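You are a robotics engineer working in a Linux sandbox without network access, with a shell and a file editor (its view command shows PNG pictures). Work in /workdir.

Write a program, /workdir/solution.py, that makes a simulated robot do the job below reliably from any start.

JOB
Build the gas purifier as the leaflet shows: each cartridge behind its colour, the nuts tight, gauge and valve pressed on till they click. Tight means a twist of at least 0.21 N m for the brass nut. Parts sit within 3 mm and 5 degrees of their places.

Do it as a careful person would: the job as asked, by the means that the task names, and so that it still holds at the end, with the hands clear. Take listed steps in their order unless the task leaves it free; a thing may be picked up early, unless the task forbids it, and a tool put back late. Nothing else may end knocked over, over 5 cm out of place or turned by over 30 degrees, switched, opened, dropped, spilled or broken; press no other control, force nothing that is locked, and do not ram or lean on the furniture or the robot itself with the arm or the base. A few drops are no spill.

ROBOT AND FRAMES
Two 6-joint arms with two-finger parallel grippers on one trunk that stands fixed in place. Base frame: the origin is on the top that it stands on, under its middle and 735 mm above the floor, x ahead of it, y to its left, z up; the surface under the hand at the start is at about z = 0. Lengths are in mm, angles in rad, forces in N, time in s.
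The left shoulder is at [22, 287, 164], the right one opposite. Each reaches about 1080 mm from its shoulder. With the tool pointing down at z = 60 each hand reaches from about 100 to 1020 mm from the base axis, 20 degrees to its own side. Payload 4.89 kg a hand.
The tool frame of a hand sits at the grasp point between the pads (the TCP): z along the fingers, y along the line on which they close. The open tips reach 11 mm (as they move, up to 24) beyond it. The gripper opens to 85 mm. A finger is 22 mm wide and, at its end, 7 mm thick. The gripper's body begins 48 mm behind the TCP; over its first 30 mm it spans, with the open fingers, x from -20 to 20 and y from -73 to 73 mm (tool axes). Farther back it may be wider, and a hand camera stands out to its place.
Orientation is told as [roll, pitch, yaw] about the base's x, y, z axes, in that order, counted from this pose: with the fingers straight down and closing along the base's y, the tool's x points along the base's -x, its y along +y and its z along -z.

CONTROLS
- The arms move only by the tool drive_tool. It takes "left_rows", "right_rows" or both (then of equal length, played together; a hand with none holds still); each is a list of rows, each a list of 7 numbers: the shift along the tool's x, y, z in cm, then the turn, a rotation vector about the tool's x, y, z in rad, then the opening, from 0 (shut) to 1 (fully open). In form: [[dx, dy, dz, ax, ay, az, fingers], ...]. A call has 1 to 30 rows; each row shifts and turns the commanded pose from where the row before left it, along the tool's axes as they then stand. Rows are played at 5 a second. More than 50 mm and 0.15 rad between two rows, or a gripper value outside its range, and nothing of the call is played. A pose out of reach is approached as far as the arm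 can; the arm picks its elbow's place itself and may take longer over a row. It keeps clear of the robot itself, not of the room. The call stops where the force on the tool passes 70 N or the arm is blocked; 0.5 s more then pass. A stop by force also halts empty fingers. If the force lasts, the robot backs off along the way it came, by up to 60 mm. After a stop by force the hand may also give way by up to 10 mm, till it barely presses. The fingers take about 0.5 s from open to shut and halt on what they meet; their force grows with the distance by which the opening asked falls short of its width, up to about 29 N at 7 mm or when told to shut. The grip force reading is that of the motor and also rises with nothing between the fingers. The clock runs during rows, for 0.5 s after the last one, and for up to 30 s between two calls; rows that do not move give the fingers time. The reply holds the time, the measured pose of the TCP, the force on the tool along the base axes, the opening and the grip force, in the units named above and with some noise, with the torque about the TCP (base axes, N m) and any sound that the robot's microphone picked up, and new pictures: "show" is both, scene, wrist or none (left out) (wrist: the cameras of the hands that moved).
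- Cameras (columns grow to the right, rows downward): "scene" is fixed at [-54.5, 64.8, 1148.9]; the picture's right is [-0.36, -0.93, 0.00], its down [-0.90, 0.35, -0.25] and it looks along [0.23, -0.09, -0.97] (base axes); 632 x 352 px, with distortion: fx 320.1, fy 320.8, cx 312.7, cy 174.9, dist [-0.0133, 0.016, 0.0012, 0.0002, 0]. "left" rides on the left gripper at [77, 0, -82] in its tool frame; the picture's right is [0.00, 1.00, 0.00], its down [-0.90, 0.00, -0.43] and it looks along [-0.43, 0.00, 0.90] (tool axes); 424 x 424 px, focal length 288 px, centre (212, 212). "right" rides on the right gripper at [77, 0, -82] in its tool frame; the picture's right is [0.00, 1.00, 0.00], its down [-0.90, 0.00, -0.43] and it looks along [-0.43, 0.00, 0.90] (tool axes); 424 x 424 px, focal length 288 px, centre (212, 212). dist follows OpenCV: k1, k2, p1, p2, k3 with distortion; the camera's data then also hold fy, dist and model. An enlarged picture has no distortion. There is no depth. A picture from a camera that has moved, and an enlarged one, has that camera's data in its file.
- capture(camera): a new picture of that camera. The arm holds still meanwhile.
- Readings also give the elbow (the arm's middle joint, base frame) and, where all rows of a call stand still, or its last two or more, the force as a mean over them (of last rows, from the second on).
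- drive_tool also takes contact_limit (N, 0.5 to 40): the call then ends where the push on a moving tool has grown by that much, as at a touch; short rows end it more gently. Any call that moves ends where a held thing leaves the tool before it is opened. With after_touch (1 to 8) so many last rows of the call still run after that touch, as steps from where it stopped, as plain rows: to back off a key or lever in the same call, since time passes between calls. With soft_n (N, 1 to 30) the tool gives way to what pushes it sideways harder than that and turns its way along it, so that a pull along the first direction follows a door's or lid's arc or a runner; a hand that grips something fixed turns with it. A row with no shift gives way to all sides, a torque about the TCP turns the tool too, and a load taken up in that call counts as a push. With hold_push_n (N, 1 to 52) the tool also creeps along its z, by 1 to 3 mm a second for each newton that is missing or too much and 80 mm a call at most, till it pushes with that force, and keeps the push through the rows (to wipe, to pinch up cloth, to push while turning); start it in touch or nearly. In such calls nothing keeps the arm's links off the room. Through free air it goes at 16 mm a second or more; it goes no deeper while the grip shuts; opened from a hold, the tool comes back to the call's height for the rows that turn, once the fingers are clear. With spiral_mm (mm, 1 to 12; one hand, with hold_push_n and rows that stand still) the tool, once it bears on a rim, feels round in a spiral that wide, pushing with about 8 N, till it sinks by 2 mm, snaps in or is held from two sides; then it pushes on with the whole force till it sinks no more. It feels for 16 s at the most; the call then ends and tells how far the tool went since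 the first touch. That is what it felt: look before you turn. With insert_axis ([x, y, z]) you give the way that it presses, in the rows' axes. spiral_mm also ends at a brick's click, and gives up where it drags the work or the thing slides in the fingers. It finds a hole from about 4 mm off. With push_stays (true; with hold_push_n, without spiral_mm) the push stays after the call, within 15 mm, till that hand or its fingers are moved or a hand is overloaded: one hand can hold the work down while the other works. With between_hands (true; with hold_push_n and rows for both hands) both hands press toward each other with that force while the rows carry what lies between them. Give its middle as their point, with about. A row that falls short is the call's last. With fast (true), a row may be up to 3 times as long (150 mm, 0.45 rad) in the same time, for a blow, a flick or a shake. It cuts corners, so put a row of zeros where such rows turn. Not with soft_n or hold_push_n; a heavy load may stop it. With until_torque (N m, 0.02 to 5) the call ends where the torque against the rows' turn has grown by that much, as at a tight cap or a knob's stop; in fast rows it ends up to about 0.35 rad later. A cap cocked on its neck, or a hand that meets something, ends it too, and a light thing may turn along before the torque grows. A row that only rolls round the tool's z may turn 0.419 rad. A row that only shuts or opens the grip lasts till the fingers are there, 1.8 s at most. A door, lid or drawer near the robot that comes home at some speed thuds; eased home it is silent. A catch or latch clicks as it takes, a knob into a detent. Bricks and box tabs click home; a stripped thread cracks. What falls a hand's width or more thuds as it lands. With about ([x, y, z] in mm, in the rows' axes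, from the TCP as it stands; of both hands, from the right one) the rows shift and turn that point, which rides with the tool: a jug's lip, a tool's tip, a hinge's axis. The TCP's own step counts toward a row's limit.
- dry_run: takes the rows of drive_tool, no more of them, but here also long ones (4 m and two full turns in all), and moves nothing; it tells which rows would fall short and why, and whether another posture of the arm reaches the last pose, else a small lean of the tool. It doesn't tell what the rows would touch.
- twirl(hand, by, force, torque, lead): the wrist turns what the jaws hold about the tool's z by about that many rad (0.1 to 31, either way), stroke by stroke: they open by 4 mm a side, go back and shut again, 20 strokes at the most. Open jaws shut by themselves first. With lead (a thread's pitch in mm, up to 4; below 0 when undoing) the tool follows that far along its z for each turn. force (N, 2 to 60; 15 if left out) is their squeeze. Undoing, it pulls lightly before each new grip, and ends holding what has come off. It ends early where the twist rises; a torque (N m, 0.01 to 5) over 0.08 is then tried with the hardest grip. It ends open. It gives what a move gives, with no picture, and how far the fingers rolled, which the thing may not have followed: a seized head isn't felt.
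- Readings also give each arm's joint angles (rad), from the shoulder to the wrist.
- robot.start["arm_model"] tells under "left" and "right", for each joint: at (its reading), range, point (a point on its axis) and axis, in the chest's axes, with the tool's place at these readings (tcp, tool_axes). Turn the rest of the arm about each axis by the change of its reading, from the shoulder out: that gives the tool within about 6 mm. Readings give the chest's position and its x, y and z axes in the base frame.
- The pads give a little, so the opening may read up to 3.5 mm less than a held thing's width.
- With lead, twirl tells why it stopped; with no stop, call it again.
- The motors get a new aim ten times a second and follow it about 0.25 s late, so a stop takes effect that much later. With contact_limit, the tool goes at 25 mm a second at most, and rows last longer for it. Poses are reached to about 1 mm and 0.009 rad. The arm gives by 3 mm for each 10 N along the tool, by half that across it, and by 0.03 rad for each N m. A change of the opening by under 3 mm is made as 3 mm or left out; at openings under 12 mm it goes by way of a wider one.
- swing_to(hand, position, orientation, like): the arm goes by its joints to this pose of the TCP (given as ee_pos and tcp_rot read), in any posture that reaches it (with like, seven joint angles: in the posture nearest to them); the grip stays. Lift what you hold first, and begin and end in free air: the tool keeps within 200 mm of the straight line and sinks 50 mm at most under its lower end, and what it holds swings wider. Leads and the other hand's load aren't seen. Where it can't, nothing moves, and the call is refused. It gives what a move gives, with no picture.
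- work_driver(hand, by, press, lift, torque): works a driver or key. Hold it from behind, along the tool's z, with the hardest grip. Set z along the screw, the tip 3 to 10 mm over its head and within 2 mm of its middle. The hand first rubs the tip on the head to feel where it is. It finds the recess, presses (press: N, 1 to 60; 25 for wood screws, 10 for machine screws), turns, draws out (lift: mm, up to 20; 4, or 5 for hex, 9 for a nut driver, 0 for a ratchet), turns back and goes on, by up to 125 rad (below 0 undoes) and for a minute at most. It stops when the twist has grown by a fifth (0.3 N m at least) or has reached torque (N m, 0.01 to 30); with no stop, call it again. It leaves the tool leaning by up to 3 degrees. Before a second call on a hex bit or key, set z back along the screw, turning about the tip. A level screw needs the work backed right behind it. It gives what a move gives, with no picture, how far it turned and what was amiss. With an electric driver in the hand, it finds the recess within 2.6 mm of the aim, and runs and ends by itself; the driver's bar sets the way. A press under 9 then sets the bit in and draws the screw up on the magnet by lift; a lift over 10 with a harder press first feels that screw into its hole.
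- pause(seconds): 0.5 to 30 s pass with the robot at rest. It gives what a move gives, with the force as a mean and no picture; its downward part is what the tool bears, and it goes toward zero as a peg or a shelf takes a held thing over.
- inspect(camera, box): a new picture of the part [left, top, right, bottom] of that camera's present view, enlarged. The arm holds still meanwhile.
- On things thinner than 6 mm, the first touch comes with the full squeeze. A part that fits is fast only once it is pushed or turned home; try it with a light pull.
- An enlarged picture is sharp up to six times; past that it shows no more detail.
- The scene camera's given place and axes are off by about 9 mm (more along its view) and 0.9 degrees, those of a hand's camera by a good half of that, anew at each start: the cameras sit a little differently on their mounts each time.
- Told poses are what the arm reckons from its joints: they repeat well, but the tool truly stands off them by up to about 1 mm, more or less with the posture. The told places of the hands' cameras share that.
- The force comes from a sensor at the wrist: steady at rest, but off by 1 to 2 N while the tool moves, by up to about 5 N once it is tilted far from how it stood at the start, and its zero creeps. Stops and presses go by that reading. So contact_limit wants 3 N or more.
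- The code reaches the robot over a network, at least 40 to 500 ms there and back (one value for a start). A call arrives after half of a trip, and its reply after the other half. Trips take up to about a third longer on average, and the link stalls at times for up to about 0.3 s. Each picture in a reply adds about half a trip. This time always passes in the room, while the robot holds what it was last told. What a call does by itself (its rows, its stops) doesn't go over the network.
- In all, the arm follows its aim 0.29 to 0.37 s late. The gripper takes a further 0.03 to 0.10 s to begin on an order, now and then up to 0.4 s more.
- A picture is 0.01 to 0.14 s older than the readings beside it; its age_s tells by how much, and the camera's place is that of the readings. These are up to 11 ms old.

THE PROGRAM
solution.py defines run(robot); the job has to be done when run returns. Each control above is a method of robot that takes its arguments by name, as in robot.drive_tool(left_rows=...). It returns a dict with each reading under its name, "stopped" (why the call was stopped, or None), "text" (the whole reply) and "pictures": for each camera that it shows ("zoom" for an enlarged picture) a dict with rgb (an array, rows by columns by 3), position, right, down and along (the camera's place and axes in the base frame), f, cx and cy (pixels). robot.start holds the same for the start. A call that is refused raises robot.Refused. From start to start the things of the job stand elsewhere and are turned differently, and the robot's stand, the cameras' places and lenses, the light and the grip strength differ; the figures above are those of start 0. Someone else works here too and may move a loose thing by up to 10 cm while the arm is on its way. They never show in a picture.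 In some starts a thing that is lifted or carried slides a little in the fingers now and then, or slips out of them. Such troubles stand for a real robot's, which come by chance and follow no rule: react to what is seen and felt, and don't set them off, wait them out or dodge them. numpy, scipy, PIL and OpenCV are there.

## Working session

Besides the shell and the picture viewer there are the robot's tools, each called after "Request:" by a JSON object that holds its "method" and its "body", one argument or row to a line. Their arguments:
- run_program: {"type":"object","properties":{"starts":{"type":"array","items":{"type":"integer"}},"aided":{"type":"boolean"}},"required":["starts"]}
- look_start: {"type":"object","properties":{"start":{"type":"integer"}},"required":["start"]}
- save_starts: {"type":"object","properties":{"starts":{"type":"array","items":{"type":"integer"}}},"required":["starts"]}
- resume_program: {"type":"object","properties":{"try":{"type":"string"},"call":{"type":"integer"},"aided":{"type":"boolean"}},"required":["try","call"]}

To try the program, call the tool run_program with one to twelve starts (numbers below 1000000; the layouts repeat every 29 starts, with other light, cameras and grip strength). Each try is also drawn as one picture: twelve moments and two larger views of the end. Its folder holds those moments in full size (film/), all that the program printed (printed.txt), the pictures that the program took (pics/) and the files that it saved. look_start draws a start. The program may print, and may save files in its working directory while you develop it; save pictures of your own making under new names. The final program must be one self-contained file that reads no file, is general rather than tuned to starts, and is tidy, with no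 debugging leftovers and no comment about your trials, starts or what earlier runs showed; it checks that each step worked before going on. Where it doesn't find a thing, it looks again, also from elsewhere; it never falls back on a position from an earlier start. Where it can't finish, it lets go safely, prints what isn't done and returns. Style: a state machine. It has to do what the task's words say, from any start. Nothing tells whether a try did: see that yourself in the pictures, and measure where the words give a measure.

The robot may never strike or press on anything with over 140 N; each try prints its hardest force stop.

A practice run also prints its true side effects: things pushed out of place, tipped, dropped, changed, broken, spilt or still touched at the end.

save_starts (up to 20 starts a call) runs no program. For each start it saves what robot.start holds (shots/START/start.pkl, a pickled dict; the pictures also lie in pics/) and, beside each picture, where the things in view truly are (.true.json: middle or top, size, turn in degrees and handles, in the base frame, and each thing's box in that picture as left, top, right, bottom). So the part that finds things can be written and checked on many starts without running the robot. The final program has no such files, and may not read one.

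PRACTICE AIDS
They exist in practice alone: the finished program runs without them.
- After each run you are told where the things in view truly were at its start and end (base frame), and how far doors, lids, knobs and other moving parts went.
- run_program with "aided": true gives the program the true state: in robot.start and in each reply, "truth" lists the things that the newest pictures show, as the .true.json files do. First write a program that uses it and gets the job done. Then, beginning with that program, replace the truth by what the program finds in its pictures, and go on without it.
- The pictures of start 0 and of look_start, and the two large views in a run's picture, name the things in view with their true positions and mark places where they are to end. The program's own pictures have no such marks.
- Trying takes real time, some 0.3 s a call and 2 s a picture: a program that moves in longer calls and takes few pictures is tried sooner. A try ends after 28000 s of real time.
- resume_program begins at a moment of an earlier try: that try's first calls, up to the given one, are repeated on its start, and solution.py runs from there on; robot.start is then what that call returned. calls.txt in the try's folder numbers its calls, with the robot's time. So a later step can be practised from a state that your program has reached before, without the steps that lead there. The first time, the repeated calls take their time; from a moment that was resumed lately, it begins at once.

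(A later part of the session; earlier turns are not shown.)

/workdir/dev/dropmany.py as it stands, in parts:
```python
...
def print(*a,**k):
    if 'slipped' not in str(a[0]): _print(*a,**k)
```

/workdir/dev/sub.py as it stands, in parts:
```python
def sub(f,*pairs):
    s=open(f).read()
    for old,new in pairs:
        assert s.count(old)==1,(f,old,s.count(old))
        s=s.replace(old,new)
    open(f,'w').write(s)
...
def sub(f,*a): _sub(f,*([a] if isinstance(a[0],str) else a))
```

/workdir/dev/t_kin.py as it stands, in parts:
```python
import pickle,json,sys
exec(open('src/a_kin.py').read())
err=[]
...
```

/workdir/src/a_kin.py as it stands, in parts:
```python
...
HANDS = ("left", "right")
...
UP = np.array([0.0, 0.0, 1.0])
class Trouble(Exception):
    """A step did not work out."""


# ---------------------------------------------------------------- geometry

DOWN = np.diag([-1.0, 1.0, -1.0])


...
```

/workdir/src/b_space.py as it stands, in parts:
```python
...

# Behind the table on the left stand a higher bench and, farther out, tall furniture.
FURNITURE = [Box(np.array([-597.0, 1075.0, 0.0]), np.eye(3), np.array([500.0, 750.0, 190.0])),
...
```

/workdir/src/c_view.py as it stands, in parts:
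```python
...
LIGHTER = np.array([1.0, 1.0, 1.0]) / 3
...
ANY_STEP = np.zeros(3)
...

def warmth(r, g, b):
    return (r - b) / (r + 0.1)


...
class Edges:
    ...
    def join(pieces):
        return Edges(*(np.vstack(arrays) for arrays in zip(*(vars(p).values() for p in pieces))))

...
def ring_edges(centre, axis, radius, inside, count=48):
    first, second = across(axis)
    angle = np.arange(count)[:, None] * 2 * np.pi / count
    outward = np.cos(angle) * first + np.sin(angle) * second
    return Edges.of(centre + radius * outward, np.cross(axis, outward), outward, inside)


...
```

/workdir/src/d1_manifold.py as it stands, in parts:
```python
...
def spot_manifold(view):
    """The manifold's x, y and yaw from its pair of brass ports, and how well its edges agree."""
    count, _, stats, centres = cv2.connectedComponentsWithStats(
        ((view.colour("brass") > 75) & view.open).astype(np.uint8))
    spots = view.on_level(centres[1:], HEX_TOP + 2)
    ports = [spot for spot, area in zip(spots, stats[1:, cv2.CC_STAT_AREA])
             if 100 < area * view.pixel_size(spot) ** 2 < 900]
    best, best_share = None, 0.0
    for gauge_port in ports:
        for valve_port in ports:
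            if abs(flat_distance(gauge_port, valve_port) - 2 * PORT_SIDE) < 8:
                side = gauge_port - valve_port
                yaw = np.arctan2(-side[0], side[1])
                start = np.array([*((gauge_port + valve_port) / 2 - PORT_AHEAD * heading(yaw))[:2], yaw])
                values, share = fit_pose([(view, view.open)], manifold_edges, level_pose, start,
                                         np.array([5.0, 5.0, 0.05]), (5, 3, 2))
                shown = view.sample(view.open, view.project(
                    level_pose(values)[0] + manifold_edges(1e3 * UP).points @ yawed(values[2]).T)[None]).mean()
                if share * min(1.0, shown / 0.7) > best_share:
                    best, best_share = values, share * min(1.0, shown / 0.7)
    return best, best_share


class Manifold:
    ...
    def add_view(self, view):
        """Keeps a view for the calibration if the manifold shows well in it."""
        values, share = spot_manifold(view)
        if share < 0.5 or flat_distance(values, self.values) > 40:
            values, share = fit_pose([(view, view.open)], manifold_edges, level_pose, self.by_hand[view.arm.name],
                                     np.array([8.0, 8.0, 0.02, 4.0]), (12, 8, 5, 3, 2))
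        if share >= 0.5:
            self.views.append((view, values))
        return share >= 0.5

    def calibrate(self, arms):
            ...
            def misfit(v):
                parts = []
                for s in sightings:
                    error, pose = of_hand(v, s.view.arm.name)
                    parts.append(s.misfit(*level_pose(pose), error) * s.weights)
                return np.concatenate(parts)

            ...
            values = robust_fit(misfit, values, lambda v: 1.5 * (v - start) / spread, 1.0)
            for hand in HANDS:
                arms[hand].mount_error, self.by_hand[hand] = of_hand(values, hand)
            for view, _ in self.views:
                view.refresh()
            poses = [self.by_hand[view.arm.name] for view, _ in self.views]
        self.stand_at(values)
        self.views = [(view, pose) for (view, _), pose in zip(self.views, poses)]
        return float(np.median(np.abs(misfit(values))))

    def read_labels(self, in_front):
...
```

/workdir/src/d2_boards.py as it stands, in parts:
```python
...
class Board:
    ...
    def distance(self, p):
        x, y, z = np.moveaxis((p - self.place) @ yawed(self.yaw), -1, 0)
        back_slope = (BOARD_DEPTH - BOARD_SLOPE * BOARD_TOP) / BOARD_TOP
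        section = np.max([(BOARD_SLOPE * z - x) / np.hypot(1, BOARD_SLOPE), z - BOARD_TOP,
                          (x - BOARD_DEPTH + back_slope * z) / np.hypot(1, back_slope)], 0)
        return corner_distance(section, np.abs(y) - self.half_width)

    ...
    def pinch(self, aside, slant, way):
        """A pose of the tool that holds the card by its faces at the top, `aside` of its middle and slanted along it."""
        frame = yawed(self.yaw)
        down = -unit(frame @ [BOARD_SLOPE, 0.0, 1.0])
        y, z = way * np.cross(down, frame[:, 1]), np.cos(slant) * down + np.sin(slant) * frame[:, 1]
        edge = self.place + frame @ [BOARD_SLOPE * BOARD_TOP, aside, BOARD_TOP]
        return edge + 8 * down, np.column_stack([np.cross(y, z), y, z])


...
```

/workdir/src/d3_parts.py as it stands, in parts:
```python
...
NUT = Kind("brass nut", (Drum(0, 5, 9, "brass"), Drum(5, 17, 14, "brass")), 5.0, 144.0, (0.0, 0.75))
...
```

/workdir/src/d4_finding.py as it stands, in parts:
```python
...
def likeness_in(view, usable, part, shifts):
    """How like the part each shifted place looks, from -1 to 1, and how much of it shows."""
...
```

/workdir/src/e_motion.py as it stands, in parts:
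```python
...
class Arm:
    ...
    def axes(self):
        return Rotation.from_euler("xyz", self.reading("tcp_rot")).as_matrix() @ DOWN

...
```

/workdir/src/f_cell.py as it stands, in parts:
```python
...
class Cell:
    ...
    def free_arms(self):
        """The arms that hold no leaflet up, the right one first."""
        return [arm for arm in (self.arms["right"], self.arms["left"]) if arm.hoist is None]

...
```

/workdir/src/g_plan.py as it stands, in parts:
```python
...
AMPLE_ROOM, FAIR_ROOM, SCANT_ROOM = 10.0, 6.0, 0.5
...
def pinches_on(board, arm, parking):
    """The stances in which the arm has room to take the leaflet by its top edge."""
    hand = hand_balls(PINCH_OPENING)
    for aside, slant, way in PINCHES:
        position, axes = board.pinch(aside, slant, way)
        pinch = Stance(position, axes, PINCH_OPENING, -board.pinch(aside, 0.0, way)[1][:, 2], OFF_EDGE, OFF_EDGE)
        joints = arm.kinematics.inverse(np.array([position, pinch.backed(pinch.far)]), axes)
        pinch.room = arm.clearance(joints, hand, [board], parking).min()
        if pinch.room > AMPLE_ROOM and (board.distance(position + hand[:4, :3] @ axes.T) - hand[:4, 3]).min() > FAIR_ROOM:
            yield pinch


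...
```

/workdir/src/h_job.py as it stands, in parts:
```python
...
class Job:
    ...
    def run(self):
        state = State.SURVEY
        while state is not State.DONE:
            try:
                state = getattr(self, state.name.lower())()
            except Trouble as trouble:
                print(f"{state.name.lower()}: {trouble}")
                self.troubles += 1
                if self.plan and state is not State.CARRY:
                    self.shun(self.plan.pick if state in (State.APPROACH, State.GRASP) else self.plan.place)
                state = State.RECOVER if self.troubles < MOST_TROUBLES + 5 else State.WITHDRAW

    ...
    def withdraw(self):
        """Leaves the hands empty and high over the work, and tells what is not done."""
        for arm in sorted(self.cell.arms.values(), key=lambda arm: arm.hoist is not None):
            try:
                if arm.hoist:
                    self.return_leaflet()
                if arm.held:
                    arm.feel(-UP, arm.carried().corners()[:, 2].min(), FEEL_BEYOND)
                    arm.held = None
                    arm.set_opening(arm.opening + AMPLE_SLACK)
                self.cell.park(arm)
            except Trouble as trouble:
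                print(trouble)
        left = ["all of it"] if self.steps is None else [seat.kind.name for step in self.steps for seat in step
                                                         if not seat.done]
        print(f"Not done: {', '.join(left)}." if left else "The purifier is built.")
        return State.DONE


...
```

```bash
cd /workdir && cat src/d3_parts.py src/d4_finding.py
```

```text
# ---------------------------------------------------------------- the parts

@dataclass(frozen=True)
class Drum:
    """A cylinder on a part's axis, from `low` to `high` over the part's foot."""
    low: float
    high: float
    radius: float
    colour: str
    bevel: float = 1.0
    face: str = ""


@dataclass(frozen=True)
class Kind:
    """A part's shape from its foot up, with its widest drum last.

    `seat` is the height of its foot when fitted; `pitches` are the slopes of its axis at which it can lie."""
    name: str
    drums: tuple
    bore: float
    seat: float
    pitches: tuple = (0.0,)

    @property
    def height(self):
        return self.drums[-1].high

    @property
    def radius(self):
        return self.drums[-1].radius

    @property
    def ends_alike(self):
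        return len(self.drums) == 1

    @property
    def band(self):
        """The stretch of its length by which it is gripped."""
        return np.linspace(max(self.drums[-1].low, self.height - 30), self.height, 15)

    @property
    def marker(self):
        """The drum by whose colour it is found when it is not upright: the widest that is not bare steel."""
        return next(drum for drum in self.drums[::-1] if drum.colour != "steel")


CARTRIDGES = {colour: Kind(f"{name} cartridge", (Drum(0, 84, 15, colour),), 4.9, 38.0)
              for name, colour in zip(("drying", "oxygen", "carbon"), LABEL_COLOURS)}
SLEEVE = Kind("sleeve", (Drum(0, 100, 23.5, "clear", 0.2),), 20.0, 30.0)
LID = Kind("lid", (Drum(0, 7, 19.5, "black", 2.5), Drum(7, 21, 25, "black")), 5.0, 123.0)
NUT = Kind("brass nut", (Drum(0, 5, 9, "brass"), Drum(5, 17, 14, "brass")), 5.0, 144.0, (0.0, 0.75))
GAUGE = Kind("gauge", (Drum(0, 17.5, 11.5, "brass"), Drum(17.5, 36, 20, "steel", 1.0, "dial")), 0.0, 35.0,
             (0.0, 0.41))
VALVE = Kind("relief valve", (Drum(0, 17, 11.5, "brass"), Drum(17, 24, 9, "brass"), Drum(24, 40, 14, "red")),
             0.0, 35.0, (0.1,))
FASTENERS = (NUT, GAUGE, VALVE)
TALL_PARTS = [*CARTRIDGES.values(), *[SLEEVE] * 3]
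ALL_PARTS = [*TALL_PARTS, *[LID, NUT] * 3, GAUGE, VALVE]


@dataclass(eq=False)
class Part:
    """One part, with its axis running from its foot to its top."""
    kind: Kind
    foot: np.ndarray
    axis: np.ndarray

    @staticmethod
    def resting(kind, place, axis, level=0.0):
        """The part as it rests on the table, or at that level, with its middle over `place`."""
        flat = np.sqrt(max(1 - axis[2] ** 2, 0.0))
        lowest = min(end * axis[2] - drum.radius * flat for drum in kind.drums for end in (drum.low, drum.high))
        return Part(kind, at_height(place - axis * kind.height / 2, level - lowest), np.array(axis, float))

    def settled(self):
        """The part on the table, in the way of resting that is nearest to how it stands."""
        pitch = min((*self.kind.pitches, np.pi / 2, -np.pi / 2), key=lambda slope: abs(slope - self.pitch))
        return Part.resting(self.kind, self.middle, np.cos(pitch) * heading(self.yaw) + np.sin(pitch) * UP)

    def reversed(self):
        return Part(self.kind, self.at(self.kind.height), -self.axis)

    def at(self, height):
        return self.foot + height * self.axis

    @property
    def mark(self):
        return self.at((self.kind.marker.low + self.kind.marker.high) / 2)

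    def out_of(self, place, axes):
        """The part, given in the frame with this place and these axes, in the base frame."""
        return Part(self.kind, place + axes @ self.foot, axes @ self.axis)

    def into(self, place, axes):
        return Part(self.kind, (self.foot - place) @ axes, self.axis @ axes)

    @property
    def middle(self):
        return self.at(self.kind.height / 2)

    @property
    def yaw(self):
        return np.arctan2(self.axis[1], self.axis[0])

    @property
    def pitch(self):
        return np.arctan2(self.axis[2], np.hypot(*self.axis[:2]))

    @property
    def upright(self):
        return self.axis[2] > 0.99

    @property
    def lying(self):
        return abs(self.axis[2]) <= 0.99

    @property
    def on_table(self):
        return np.linalg.norm(self.foot - self.settled().foot) < 3

    def distance(self, p):
        along = (p - self.middle) @ self.axis
        side = np.sqrt(np.maximum(dot(p - self.middle, p - self.middle) - along ** 2, 0)) - self.kind.radius
        return corner_distance(side, np.abs(along) - self.kind.height / 2)

    def corners(self):
        angles = np.arange(16) * np.pi / 8
        ring = self.kind.radius * np.column_stack([np.cos(angles), np.sin(angles)]) @ across(self.axis)
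        return np.vstack([self.foot + ring, self.at(self.kind.height) + ring])

    def balls(self):
        radius, height = self.kind.radius, self.kind.height
        inset = min(radius / 2, height / 2)
        return balls_along(self.at(inset), self.at(height - inset), np.hypot(radius, inset), 2 + int(height / 25))

    def colours_along(self, eye, rays):
        """The colour that each ray from the eye meets on the part, or '' if it misses."""
        start, speed = (eye - self.foot) @ self.axis, rays @ self.axis
        offset, drift = eye - self.at(start), rays - speed[:, None] * self.axis
        speed = np.where(np.abs(speed) < 1e-9, 1e-9, speed)
        rate = np.maximum(dot(drift, drift), 1e-12)
        closest = -(drift @ offset) / rate
        colours, nearest = np.full(len(rays), "", "U8"), np.full(len(rays), np.inf)
        for drum in self.kind.drums:
            half = np.sqrt(np.maximum(closest ** 2 - (offset @ offset - drum.radius ** 2) / rate, 0))
            first, last = np.sort([(drum.low - start) / speed, (drum.high - start) / speed], 0)
            entry = np.maximum(first, closest - half)
            hit = (entry < np.minimum(last, closest + half)) & (entry < nearest)
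            on_top = (first > closest - half) & (speed < 0)
            colours[hit] = np.where(on_top, drum.face or drum.colour, drum.colour)[hit]
            nearest[hit] = entry[hit]
        return colours


COLOUR_STEPS = {"brass": YELLOWER, "blue": -YELLOWER, "orange": np.array([1.0, -0.2, -0.8]),
                "red": np.array([1.0, -0.5, -0.5]), "black": -LIGHTER, "clear": np.array([-1.5, 0.6, 0.6]),
                "steel": ANY_STEP}


def rim_edges(drum, end, way, eye, inside):
    """The outline of one bevelled end of a drum, and where on it the wall faces the eye."""
    ring = ring_edges(end * UP, UP, drum.radius, inside, int(16 + 2.5 * drum.radius))
    normals = np.cross(ring.tangents, eye - ring.points)
    on_face = np.abs(normals[:, 2:]) > np.abs(dot(normals, ring.outward))[:, None]
    ring.points = ring.points - drum.bevel * np.where(on_face, ring.outward, way * UP)
    ring.outward = unit(ring.outward + way * UP)
    return ring, dot(ring.points * [1, 1, 0], unit(eye - ring.points)) / drum.radius


def part_edges(kind, eye):
    """The edges of a part that show from the eye, in the part's own frame."""
    pieces = []
    for drum in kind.drums:
        against_itself = kind is NUT and drum.radius < kind.radius and unit(eye - drum.high * UP)[2] < -0.6
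        inside = ANY_STEP if against_itself else COLOUR_STEPS[drum.colour]
        own = [flank_edges((drum.low + drum.bevel) * UP, UP, drum.high - drum.low - 2 * drum.bevel, drum.radius,
                           eye, inside, 2.0)]
        for end, way in ((drum.low, -1), (drum.high, 1)):
            ring, faces_eye = rim_edges(drum, end, way, eye, inside)
            face_shows = (eye[2] - end) * way > 0
            own.append(ring.where(faces_eye < 0 if face_shows else faces_eye > 0))
            if face_shows and kind is NUT:
                own.append(ring_edges(end * UP, UP, drum.radius - drum.bevel, ANY_STEP, int(6 * drum.radius)))
        own = Edges.join(own)
        for other in kind.drums:
            if other is not drum:
                own = own.where(~hidden_by(own, eye, (other.low - 1.5) * UP, UP, other.high - other.low + 3,
                                           other.radius + 0.5))
        pieces.append(own)
    end = kind.height if eye[2] > kind.height else 0.0
    if kind is SLEEVE:
        rim = ring_edges(end * UP, UP, kind.radius, ANY_STEP, 60)
        pieces += [rim.where(facing(rim, eye) > 0), ring_edges(end * UP, UP, kind.bore, ANY_STEP, 60)]
    elif kind.bore and abs(unit(eye - end * UP)[2]) > 0.4:
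        pieces.append(ring_edges(end * UP, UP, kind.bore, ANY_STEP if kind is NUT else -LIGHTER, 60 if kind is NUT else 20))
    return Edges.join(pieces)


# ---------------------------------------------------------------- finding parts

GRID_STEP = 4.0
WIDE_GRID = np.moveaxis(np.mgrid[-100:1060:GRID_STEP, -1280:1280:GRID_STEP, 0:1], 0, -1)[:, :, 0]
WORK_GRID = WIDE_GRID[:, np.abs(WIDE_GRID[0, :, 1] + GRID_STEP / 2) < 760]
NO_SHIFT = np.zeros((1, 3))
GOOD_LIKENESS, FAINT_LIKENESS, NO_LIKENESS = 0.5, 0.27, 0.1


def likeness_in(view, usable, part, shifts):
    """How like the part each shifted place looks, from -1 to 1, and how much of it shows."""
    sight = part.middle - view.place
    if sight @ view.axes[:, 2] < 0.55 * np.linalg.norm(sight):
        return np.zeros(len(shifts)), np.zeros(len(shifts))
    spacing = max(part.kind.radius / 5, 3.0)
    half = int(np.hypot(part.kind.radius, part.kind.height / 2) / spacing) + 5
    steps = np.arange(-half, half + 1) * spacing
    first, second = across(unit(sight))
    screen = part.middle + steps[:, None, None] * first + steps[None, :, None] * second
    colours = part.colours_along(view.place, screen.reshape(-1, 3) - view.place).reshape(screen.shape[:2])
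    inside = colours != ""
    off = ndimage.distance_transform_edt(~inside)
    round_it = (off > 1.5) & (off < 3.2)
    colours[round_it] = "table"
    if not part.upright:
        inside &= ~np.isin(colours, ("steel", "dial"))
    agreeing, shown = np.zeros((2, 2, len(shifts)))
    for colour in np.unique(colours[inside | round_it]):
        pixels = view.project(screen[colours == colour] + shifts[:, None])
        weights = view.sample(usable, pixels)
        agreeing[int(colour == "table")] += dot(weights, view.sample(view.colour(colour), pixels))
        shown[int(colour == "table")] += weights.sum(1)
    share = shown[0] / max(inside.sum(), 1) * shown[1] / round_it.sum()
    return (agreeing / np.maximum(shown, 1e-6)).sum(0) - 1, share / max(view.pixel_size(part.middle), 1.0)


def likeness(masked_views, part, shifts=NO_SHIFT):
    scores, weights = np.moveaxis([likeness_in(view, usable, part, shifts) for view, usable in masked_views], 1, 0)
    return (scores * weights).sum(0) / (weights.sum(0) + 0.15)


def colour_spots(masked_views, colour, points, count):
    """The points of a level grid where the views agree most on a patch of this colour."""
    total, weight = 0.0, 0.3
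    for view, usable in masked_views:
        pixels = view.project(points)
        seen = view.sample(usable, pixels)
        found = seen * view.sample(view.colour(colour), pixels)
        near, wide = (cv2.blur(found, (n, n)) / (cv2.blur(seen, (n, n)) + 1e-3) for n in (5, 25))
        total, weight = total + seen * (near - wide), weight + seen
    evidence = cv2.GaussianBlur(total / weight, (0, 0), 1.0)
    peaks = (evidence == ndimage.maximum_filter(evidence, 9)) & (evidence > 0.12)
    return points[peaks][np.argsort(-evidence[peaks])[:count]]


def settle_on(masked_views, kind, spot, axis, level=0.0):
    """The part at rest with this axis where it is most like the views, near a `spot` of its colour; and how like."""
    part = Part.resting(kind, spot, axis, level)
    part.foot = part.foot + (spot - part.mark) * [1, 1, 0]
    steps = np.array([[x, y, 0.0] for x in range(-2, 3) for y in range(-2, 3)])
    for size in (kind.height / 12, kind.height / 24, 1.5):
        scores = likeness(masked_views, part, size * steps)
        part.foot = part.foot + size * steps[scores.argmax()]
        if scores.max() < 0.15:
            break
    return part, scores.max()


def rests_of(kind):
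    """The ways a part can rest: groups of axes, each with a handicap for being unusual."""
    yaws = np.arange(0, np.pi if kind.ends_alike else 2 * np.pi, np.pi / 8)
    unusual = 0.3 if kind is GAUGE else 0.1
    lying = [([np.cos(pitch) * heading(yaw) + np.sin(pitch) * UP for yaw in yaws], 0.0 if kind is VALVE else unusual)
             for pitch in kind.pitches]
    return [([UP], 0.0)] + lying + ([] if kind.ends_alike else [([-UP], unusual)])


def sight_parts(views, kinds, known, fixed, grid=WORK_GRID, least=GOOD_LIKENESS):
    """Finds as many of these kinds of part as the views show on the grid, clear of the `known` parts."""
    masked_views = [(view, view.without(fixed + known)) for view in views]
    guesses = []
    for kind in dict.fromkeys(kinds):
        for axes, handicap in rests_of(kind):
            sample, face = Part.resting(kind, np.zeros(3), axes[0]), kind.drums[-1].face
            colour, z = (face, kind.height) if face and sample.upright else (kind.marker.colour, sample.mark[2])
            for spot in colour_spots(masked_views, colour, grid + z * UP, kinds.count(kind) + 9):
                shown = [likeness_in(*pair, Part.resting(kind, spot, axes[0]), NO_SHIFT)[1][0] for pair in masked_views]
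                best_views = [masked_views[k] for k in np.argsort(shown)[-5:]]
                part, score = max((settle_on(best_views, kind, spot, axis) for axis in axes), key=itemgetter(1))
                guesses.append((score - handicap, part))
    found, wanted = [], list(kinds)
    for score, part in sorted(guesses, key=lambda guess: -guess[0]):
        core = np.array([part.at(part.kind.height * share) for share in (0.2, 0.5, 0.8)])
        free = all(thing.distance(core).min() > 0.5 * part.kind.radius for thing in fixed + known + found)
        if score > least and free and part.kind in wanted:
            wanted.remove(part.kind)
            found.append(part)
    return found


def perches_at(masked_views, kind, spot, things):
    """How a part near this spot of its colour may rest on the block or lean among the things: the likeliest first."""
    rises = np.linspace(0 if kind.ends_alike else -1, 1, 90)
    axes = [np.sqrt(1 - rise ** 2) * heading(2.4 * k) + rise * UP for k, rise in enumerate(rises)]
    perches = [settle_on(masked_views, kind, spot, axis, level) for axis in axes for level in (0.0, BLOCK_TOP)
               if abs(Part.resting(kind, spot, axis, level).mark[2] - spot[2]) < 18]
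    return sorted(((part, score) for part, score in perches
                   if min(thing.distance(part.corners()).min() for thing in things) > -9), key=lambda perch: -perch[1])


def sight_perched(views, kind, manifold, others):
    """The likeliest parts of this kind that the views show on the block or against it."""
    masked_views = [(view, view.without(manifold.fittings + others)) for view in views]
    grid = manifold.point(np.moveaxis(np.mgrid[-170:120:GRID_STEP, -220:220:GRID_STEP, 0:1], 0, -1)[:, :, 0])
    spots = [spot for z in (20, 45, 70) for spot in colour_spots(masked_views, kind.marker.colour, grid + z * UP, 3)]
    things, found = manifold.solids + others, []
    perches = [perch for spot in spots for perch in perches_at(masked_views, kind, spot, things)[:1]]
    for part, score in sorted(perches, key=lambda perch: -perch[1]):
        if score > FAINT_LIKENESS and all(thing.distance(part.middle) > 3 for thing in things + found):
            found.append(part)
    return found[:2]


# ---------------------------------------------------------------- measuring parts

GOOD_EDGES, PLAIN_EDGES = 0.35, 0.8
# The collar of an upturned nut shows only faintly against the nut's own brass; its edges count for more.
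FAINT_COLLAR = 1.28


def frame_of(axis):
    return np.column_stack([*across(axis), axis])


def in_front_of(view, part, things):
    """Those of the things that hide some of the part."""
    starts = part.corners()[::2, None]
    lines = starts + np.linspace(0.02, 1, 40)[:, None] ** 2 * (view.place - starts)
    return [thing for thing in things if thing is not part
            and thing.distance(lines).min() < min(thing.distance(starts).min() - 1, 0)]


def best_shift(view, usable, part, within):
    """The level shift that makes the part most like the view, that likeness, and how much shows there."""
    steps = np.arange(-within, within + 1, 2.0)
    shifts = np.array([[x, y, 0.0] for x in steps for y in steps])
    scores, shown = likeness_in(view, usable, part, shifts)
    best = np.argmax(scores * shown / (shown + 0.15) - 0.002 * np.linalg.norm(shifts, axis=1))
    return shifts[best], scores[best], shown[best]


def fit_part(masked_views, kind, pose_of, spread):
    """The part whose edges fit best as `pose_of` varies from zero, and the share of them that agree."""
    start = np.zeros(len(spread))
    first_axis = pose_of(start)[1]

    def frame(values):
        foot, axis = pose_of(values)
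        return foot, turn_between(first_axis, axis) @ frame_of(first_axis)

    pixel_size = np.mean([view.pixel_size(pose_of(start)[0]) for view, _ in masked_views])
    reaches = np.maximum(np.geomspace(3.0, 0.9, 5) / pixel_size, np.linspace(3, 2, 5))
    values, share = fit_pose(masked_views, lambda eye: part_edges(kind, eye), frame, start, np.array(spread), reaches)
    return Part(kind, *pose_of(values)), share


def fit_resting(view, usable, part, within, more_starts=6):
    """The best fit of the part as it rests within that distance of where it was, or None; and its merit."""
    shift, score, shown = best_shift(view, usable, part, within)
    best, best_share = None, max(GOOD_EDGES, 0.55 - score / 2)
    for start in [shift, np.zeros(3)] + [shift + 3.5 * heading(k * np.pi / 3) for k in range(more_starts)]:
        def pose_of(values):
            axis = yawed(values[2]) @ part.axis
            return part.middle + start + [*values[:2], 0.0] - axis * part.kind.height / 2, axis

        found, share = fit_part([(view, usable)], part.kind, pose_of, [5.0, 5.0, 0.3])
        if share > best_share and shown > 0.1:
            best, best_share = found, 1.1 * share
    return best, best_share


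def fit_each_rest(view, usable, guess):
    """For each way that the part can rest, the best fit near the guess, or None, and its merit."""
    for axes, _ in rests_of(guess.kind):
        spot = view.on_level(view.project(guess.mark), Part.resting(guess.kind, guess.mark, axes[0]).mark[2])
        parts = [settle_on([(view, usable)], guess.kind, (spot + guess.mark) / 2, axis) for axis in axes]
        likeliest, most = max(parts, key=itemgetter(1))
        fits = [fit_resting(view, usable, part, 8, 0) for part, score in parts if score >= most - 0.2]
        fits.append(fit_resting(view, usable, max(fits, key=itemgetter(1))[0] or likeliest, 8))
        part, merit = max((fit for fit in fits if fit[0]), key=itemgetter(1), default=(None, 0.0))
        yield part, merit * (FAINT_COLLAR if guess.kind is NUT and axes[0][2] == -1 else 1.0)


def identify(views, guess, others):
    """The part near the guess as two of these close views agree that it rests, or None."""
    sightings = [fit_each_rest(view, view.without(in_front_of(view, guess, others)), guess) for view in views]
    best, best_merit = None, 0.0
    for fits in zip(*sightings):
        fits = sorted((fit for fit in fits if fit[0]), key=itemgetter(1), reverse=True)
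        merits = [merit for part, merit in fits if np.linalg.norm(part.middle - fits[0][0].middle) < 7]
        if len(merits) > 1 and sum(merits) > best_merit:
            best, best_merit = fits[0][0], sum(merits)
    return best


def fit_freely(masked_views, part):
    """The part in whatever pose near this one its edges fit best, and the share of them that agree."""
    def pose_of(values):
        axis = turn(values[3:] @ np.array(across(part.axis))) @ part.axis
        return part.middle + values[:3] - axis * part.kind.height / 2, axis

    return fit_part(masked_views, part.kind, pose_of, [5.0, 5.0, 5.0, 0.3, 0.3])


def identify_perched(views, guess, others):
    """The part near the guess as these close views together show it, however it leans, or None."""
    masked_views = [(view, view.without(in_front_of(view, guess, others))) for view in views]
    fits = [(guess, 0.0)] + perches_at(masked_views, guess.kind, guess.mark, others)[:12]
    for count in (13, 4, 2):
        fits = sorted((fit_freely(masked_views, part) for part, _ in fits[:count]), key=lambda fit: -fit[1])
    part, share = fits[0]
    if share < GOOD_EDGES or likeness(masked_views, part)[0] < FAINT_LIKENESS:
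        return None
    axis = part.axis if part.lying else np.sign(part.axis[2]) * UP
    return Part(part.kind, part.middle - axis * part.kind.height / 2, axis)


def measure_resting(view, part, others, within):
    """The part as a view from near by shows it within that distance of where it was, or None.

    An enlarged view also tells if it rests in another way than was thought."""
    usable = view.without(in_front_of(view, part, others))
    found, merit = fit_resting(view, usable, part, within)
    if found and merit < PLAIN_EDGES and view.focal > 1.5 * FOCAL:
        return max([(found, 1.3 * merit), *fit_each_rest(view, usable, part)], key=itemgetter(1))[0]
    return found


def measure_seated(view, part, others):
    """The part as the view shows it on its rod or port, higher or lower than it should be, or None."""
    usable = view.without(in_front_of(view, part, others))
    rises = np.arange(-4, 19, 1.0)
    scores, shown = likeness_in(view, usable, part, rises[:, None] * UP)
    best, best_share = None, GOOD_EDGES
    for rise in {0.0, rises[scores.argmax()]}:
        found, share = fit_part([(view, usable)], part.kind, lambda v: (part.at(rise) + v, UP), [0.15, 0.15, 5.0])
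        if share > best_share:
            best, best_share = found, share
    return best


class Grip:
    """A held part and its edges just as they showed when it was taken, in the tool frame."""

    def __init__(self, view, held):
        self.held, frame = held, frame_of(held.axis)
        model = part_edges(held.kind, ((view.place - view.tool_place) @ view.tool_axes - held.foot) @ frame)
        model = Edges(held.foot + model.points @ frame.T, model.tangents @ frame.T, model.outward @ frame.T,
                      model.inside)
        sighting = sight_edges(view, model, view.tool_place, view.tool_axes, 1.3 / view.pixel_size(view.tool_place))
        self.edges = sighting.edges
        depths = (view.tool_place + self.edges.points @ view.tool_axes.T - view.place) @ view.axes[:, 2:]
        self.edges.points = (view.place + depths * view.rays(sighting.pixels) - view.tool_place) @ view.tool_axes

    def measure(self, view):
        """The part as it lies between the pads now, having slid down or swung, or None."""
        down, pivot = unit(-UP @ view.tool_axes * [1, 0, 1]), self.held.at(self.held.kind.band.mean())

        def motion(values):
            swing = turn([0.0, values[2], 0.0])
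            return pivot - swing @ pivot + values[0] * down + values[1] * np.cross(down, [0.0, 1.0, 0.0]), swing

        def pose_of(values):
            shift, swing = motion(values)
            return view.tool_place + view.tool_axes @ shift, view.tool_axes @ swing

        reaches = np.maximum(np.geomspace(1.6, 0.3, 5) / view.pixel_size(view.tool_place), 2.0)
        sight = unit(view.tool_place + view.tool_axes @ pivot - view.place)
        plainness = min(2.5 * (1 - sight[2] ** 2), 1.0) + 0.02
        best, best_merit = None, 0.0
        for slid, swung in product(np.arange(-3.0, 25.0, 3.0), (0.0, -0.12, 0.12)):
            values, share = fit_pose([(view, view.open)], lambda eye: self.edges, pose_of, np.array([slid, 0.0, swung]),
                                     np.array([3.0 * plainness, 0.15, 0.02]), reaches)
            merit = share / (1 + 0.3 * step_up(abs(values[0]), 1, 3) + 0.4 * step_up(abs(values[2]), 0.03, 0.08))
            if share > GOOD_EDGES and merit > best_merit:
                best, best_merit = self.held.out_of(*motion(values)), merit
        return best
```

```bash
cd /workdir && cat > dev/lint.py <<'EOF'
import ast,re,glob,collections
src=''.join(open(f).read() for f in sorted(glob.glob('src/*.py')))
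for f in sorted(glob.glob('src/*.py')):
    for i,l in enumerate(open(f),1):
        if len(l.rstrip('\n'))>120: print('LONG',f,i,len(l)-1)
        if l.rstrip('\n')!=l.rstrip(): print('WS',f,i)
t=ast.parse(src);use=collections.Counter()
for n in ast.walk(t):
    if isinstance(n,ast.Name) and isinstance(n.ctx,ast.Load): use[n.id]+=1
    if isinstance(n,ast.Attribute) and isinstance(n.ctx,ast.Load): use[n.attr]+=1
for n in ast.walk(t):
    names=[]
    if isinstance(n,(ast.FunctionDef,ast.ClassDef)): names=[n.name]
    if isinstance(n,ast.Name) and isinstance(n.ctx,ast.Store): names=[n.id]
    if isinstance(n,ast.Attribute) and isinstance(n.ctx,ast.Store): names=[n.attr]
    if isinstance(n,ast.alias): names=[n.asname or n.name]
    for x in names:
        if not use[x] and x!='_' and not use[x.upper()]: print('UNUSED',x,getattr(n,'lineno',0))
for fn in ast.walk(t):
    if isinstance(fn,ast.FunctionDef):
        loads={n.id for n in ast.walk(fn) if isinstance(n,ast.Name) and isinstance(n.ctx,ast.Load)}
        for x in {n.id for n in ast.walk(fn) if isinstance(n,ast.Name) and isinstance(n.ctx,ast.Store)}|{a.arg for a in fn.args.args}:
            if x not in loads and x not in('_','self'): print('LOCAL',fn.name,x)
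top=collections.Counter()
for n in t.body:
    if isinstance(n,(ast.FunctionDef,ast.ClassDef)): top[n.name]+=1
    if isinstance(n,ast.Assign):
        for m in ast.walk(n):
            if isinstance(m,ast.Name) and isinstance(m.ctx,ast.Store) and m.id.isupper(): top[m.id]+=1
print('DUP',[k for k,v in top.items() if v>1],len(src.split('\n')),'lines')
EOF
python3 dev/lint.py; grep -n "add_view\|\.calibrate(" src/*.py
```

```text
LONG src/d2_boards.py 70 121
LONG src/d3_parts.py 198 124
LONG src/g_plan.py 409 122
UNUSED __init__ 125
UNUSED __init__ 264
UNUSED __init__ 325
UNUSED __init__ 669
UNUSED __init__ 1334
UNUSED __init__ 1394
UNUSED __init__ 1667
UNUSED __init__ 1969
UNUSED __init__ 2347
LOCAL warmth g
LOCAL spot_manifold count
LOCAL measure_seated shown
DUP [] 2846 lines
src/d1_manifold.py:105:    def add_view(self, view):
src/h_job.py:102:                cell.manifold.add_view(view)
src/h_job.py:103:            cell.manifold.calibrate(cell.arms)
src/h_job.py:118:                    manifold.add_view(views[-1])
src/h_job.py:119:        manifold.calibrate(cell.arms)
src/h_job.py:123:                manifold.add_view(cell.look(arm, manifold.envelope().corners()))
```

```bash
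cd /workdir && cat > /tmp/e5.py <<'EOF'
exec(open('dev/sub.py').read())
sub('src/d2_boards.py',("A pose of the tool that holds the card by its faces at the top, `aside` of its middle and slanted along it.","A pose of the tool that pinches the card's top edge, `aside` of its middle and slanted along it."))
sub('src/d3_parts.py',("""        pieces.append(ring_edges(end * UP, UP, kind.bore, ANY_STEP if kind is NUT else -LIGHTER, 60 if kind is NUT else 20))
""","""        inside, count = (ANY_STEP, 60) if kind is NUT else (-LIGHTER, 20)
        pieces.append(ring_edges(end * UP, UP, kind.bore, inside, count))
"""))
sub('src/g_plan.py',("""        if pinch.room > AMPLE_ROOM and (board.distance(position + hand[:4, :3] @ axes.T) - hand[:4, 3]).min() > FAIR_ROOM:
""","""        over_edge = (board.distance(position + hand[:4, :3] @ axes.T) - hand[:4, 3]).min()
        if pinch.room > AMPLE_ROOM and over_edge > FAIR_ROOM:
"""))
sub('src/d1_manifold.py',("    count, _, stats, centres =","    _, _, stats, centres ="),
("        return share >= 0.5\n",""),("        return float(np.median(np.abs(misfit(values))))\n",""))
sub('src/d4_finding.py',("    scores, shown = likeness_in(view, usable, part, rises[:, None] * UP)","    scores = likeness_in(view, usable, part, rises[:, None] * UP)[0]"))
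sub('src/c_view.py',("def warmth(r, g, b):","def warmth(r, b):"))
s=open('src/c_view.py').read().replace("warmth(r, g, b)","warmth(r, b)");open('src/c_view.py','w').write(s)
sub('src/a_kin.py',('''    """A step did not work out."""

''','''    """A step did not work out."""


# A fit or a plan that has too little to work on is a setback like any other.
SETBACKS = (Trouble, ArithmeticError, LookupError, ValueError, cv2.error)

'''))
sub('src/b_space.py',("# Behind the table on the left stand a higher bench and, farther out, tall furniture.","# The arms keep out of the space behind the table on the left, which benches and tall furniture may take up."))
s=open('src/h_job.py').read().replace("except Trouble as trouble:","except SETBACKS as trouble:");open('src/h_job.py','w').write(s)
sub('src/h_job.py',("""        left = ["all of it"] if self.steps is None else [seat.kind.name for step in self.steps for seat in step
                                                         if not seat.done]
""","""        left = [seat.kind.name for step in self.steps for seat in step if not seat.done] if self.steps else ["all"]
        if len(self.cell.free_arms()) < len(HANDS):
            left.append("putting the leaflet back")
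"""))
EOF
python3 /tmp/e5.py && python3 dev/lint.py | grep -v __init__ && ./mk.sh full && cp -r src /tmp/src_bak_5
```

```text
DUP [] 2851 lines
```

```bash
cd /workdir && ls && cat mk.sh && wc -l src/*.py solution.py && cat dev/full.py && ls runs | tail -20
```

```text
__pycache__
dev
mk.sh
pics
runs
shots
solution.py
src
start0
v
#!/bin/sh
cd /workdir && cat src/*.py dev/rec.py dev/$1.py > solution.py && python3 -m py_compile solution.py
   199 src/a_kin.py
   113 src/b_space.py
   289 src/c_view.py
   167 src/d1_manifold.py
   112 src/d2_boards.py
   200 src/d3_parts.py
   289 src/d4_finding.py
   273 src/e_motion.py
   215 src/f_cell.py
   447 src/g_plan.py
   546 src/h_job.py
  2924 solution.py
  5774 total

041_start226
041_start228
041_start232
041_start239
041_start242
041_start244
041_start250
041_start255
041_start256
041_start284
042_start226
042_start229
042_start230
042_start231
042_start233
042_start234
042_start235
042_start284
042_start313
042_start342
```

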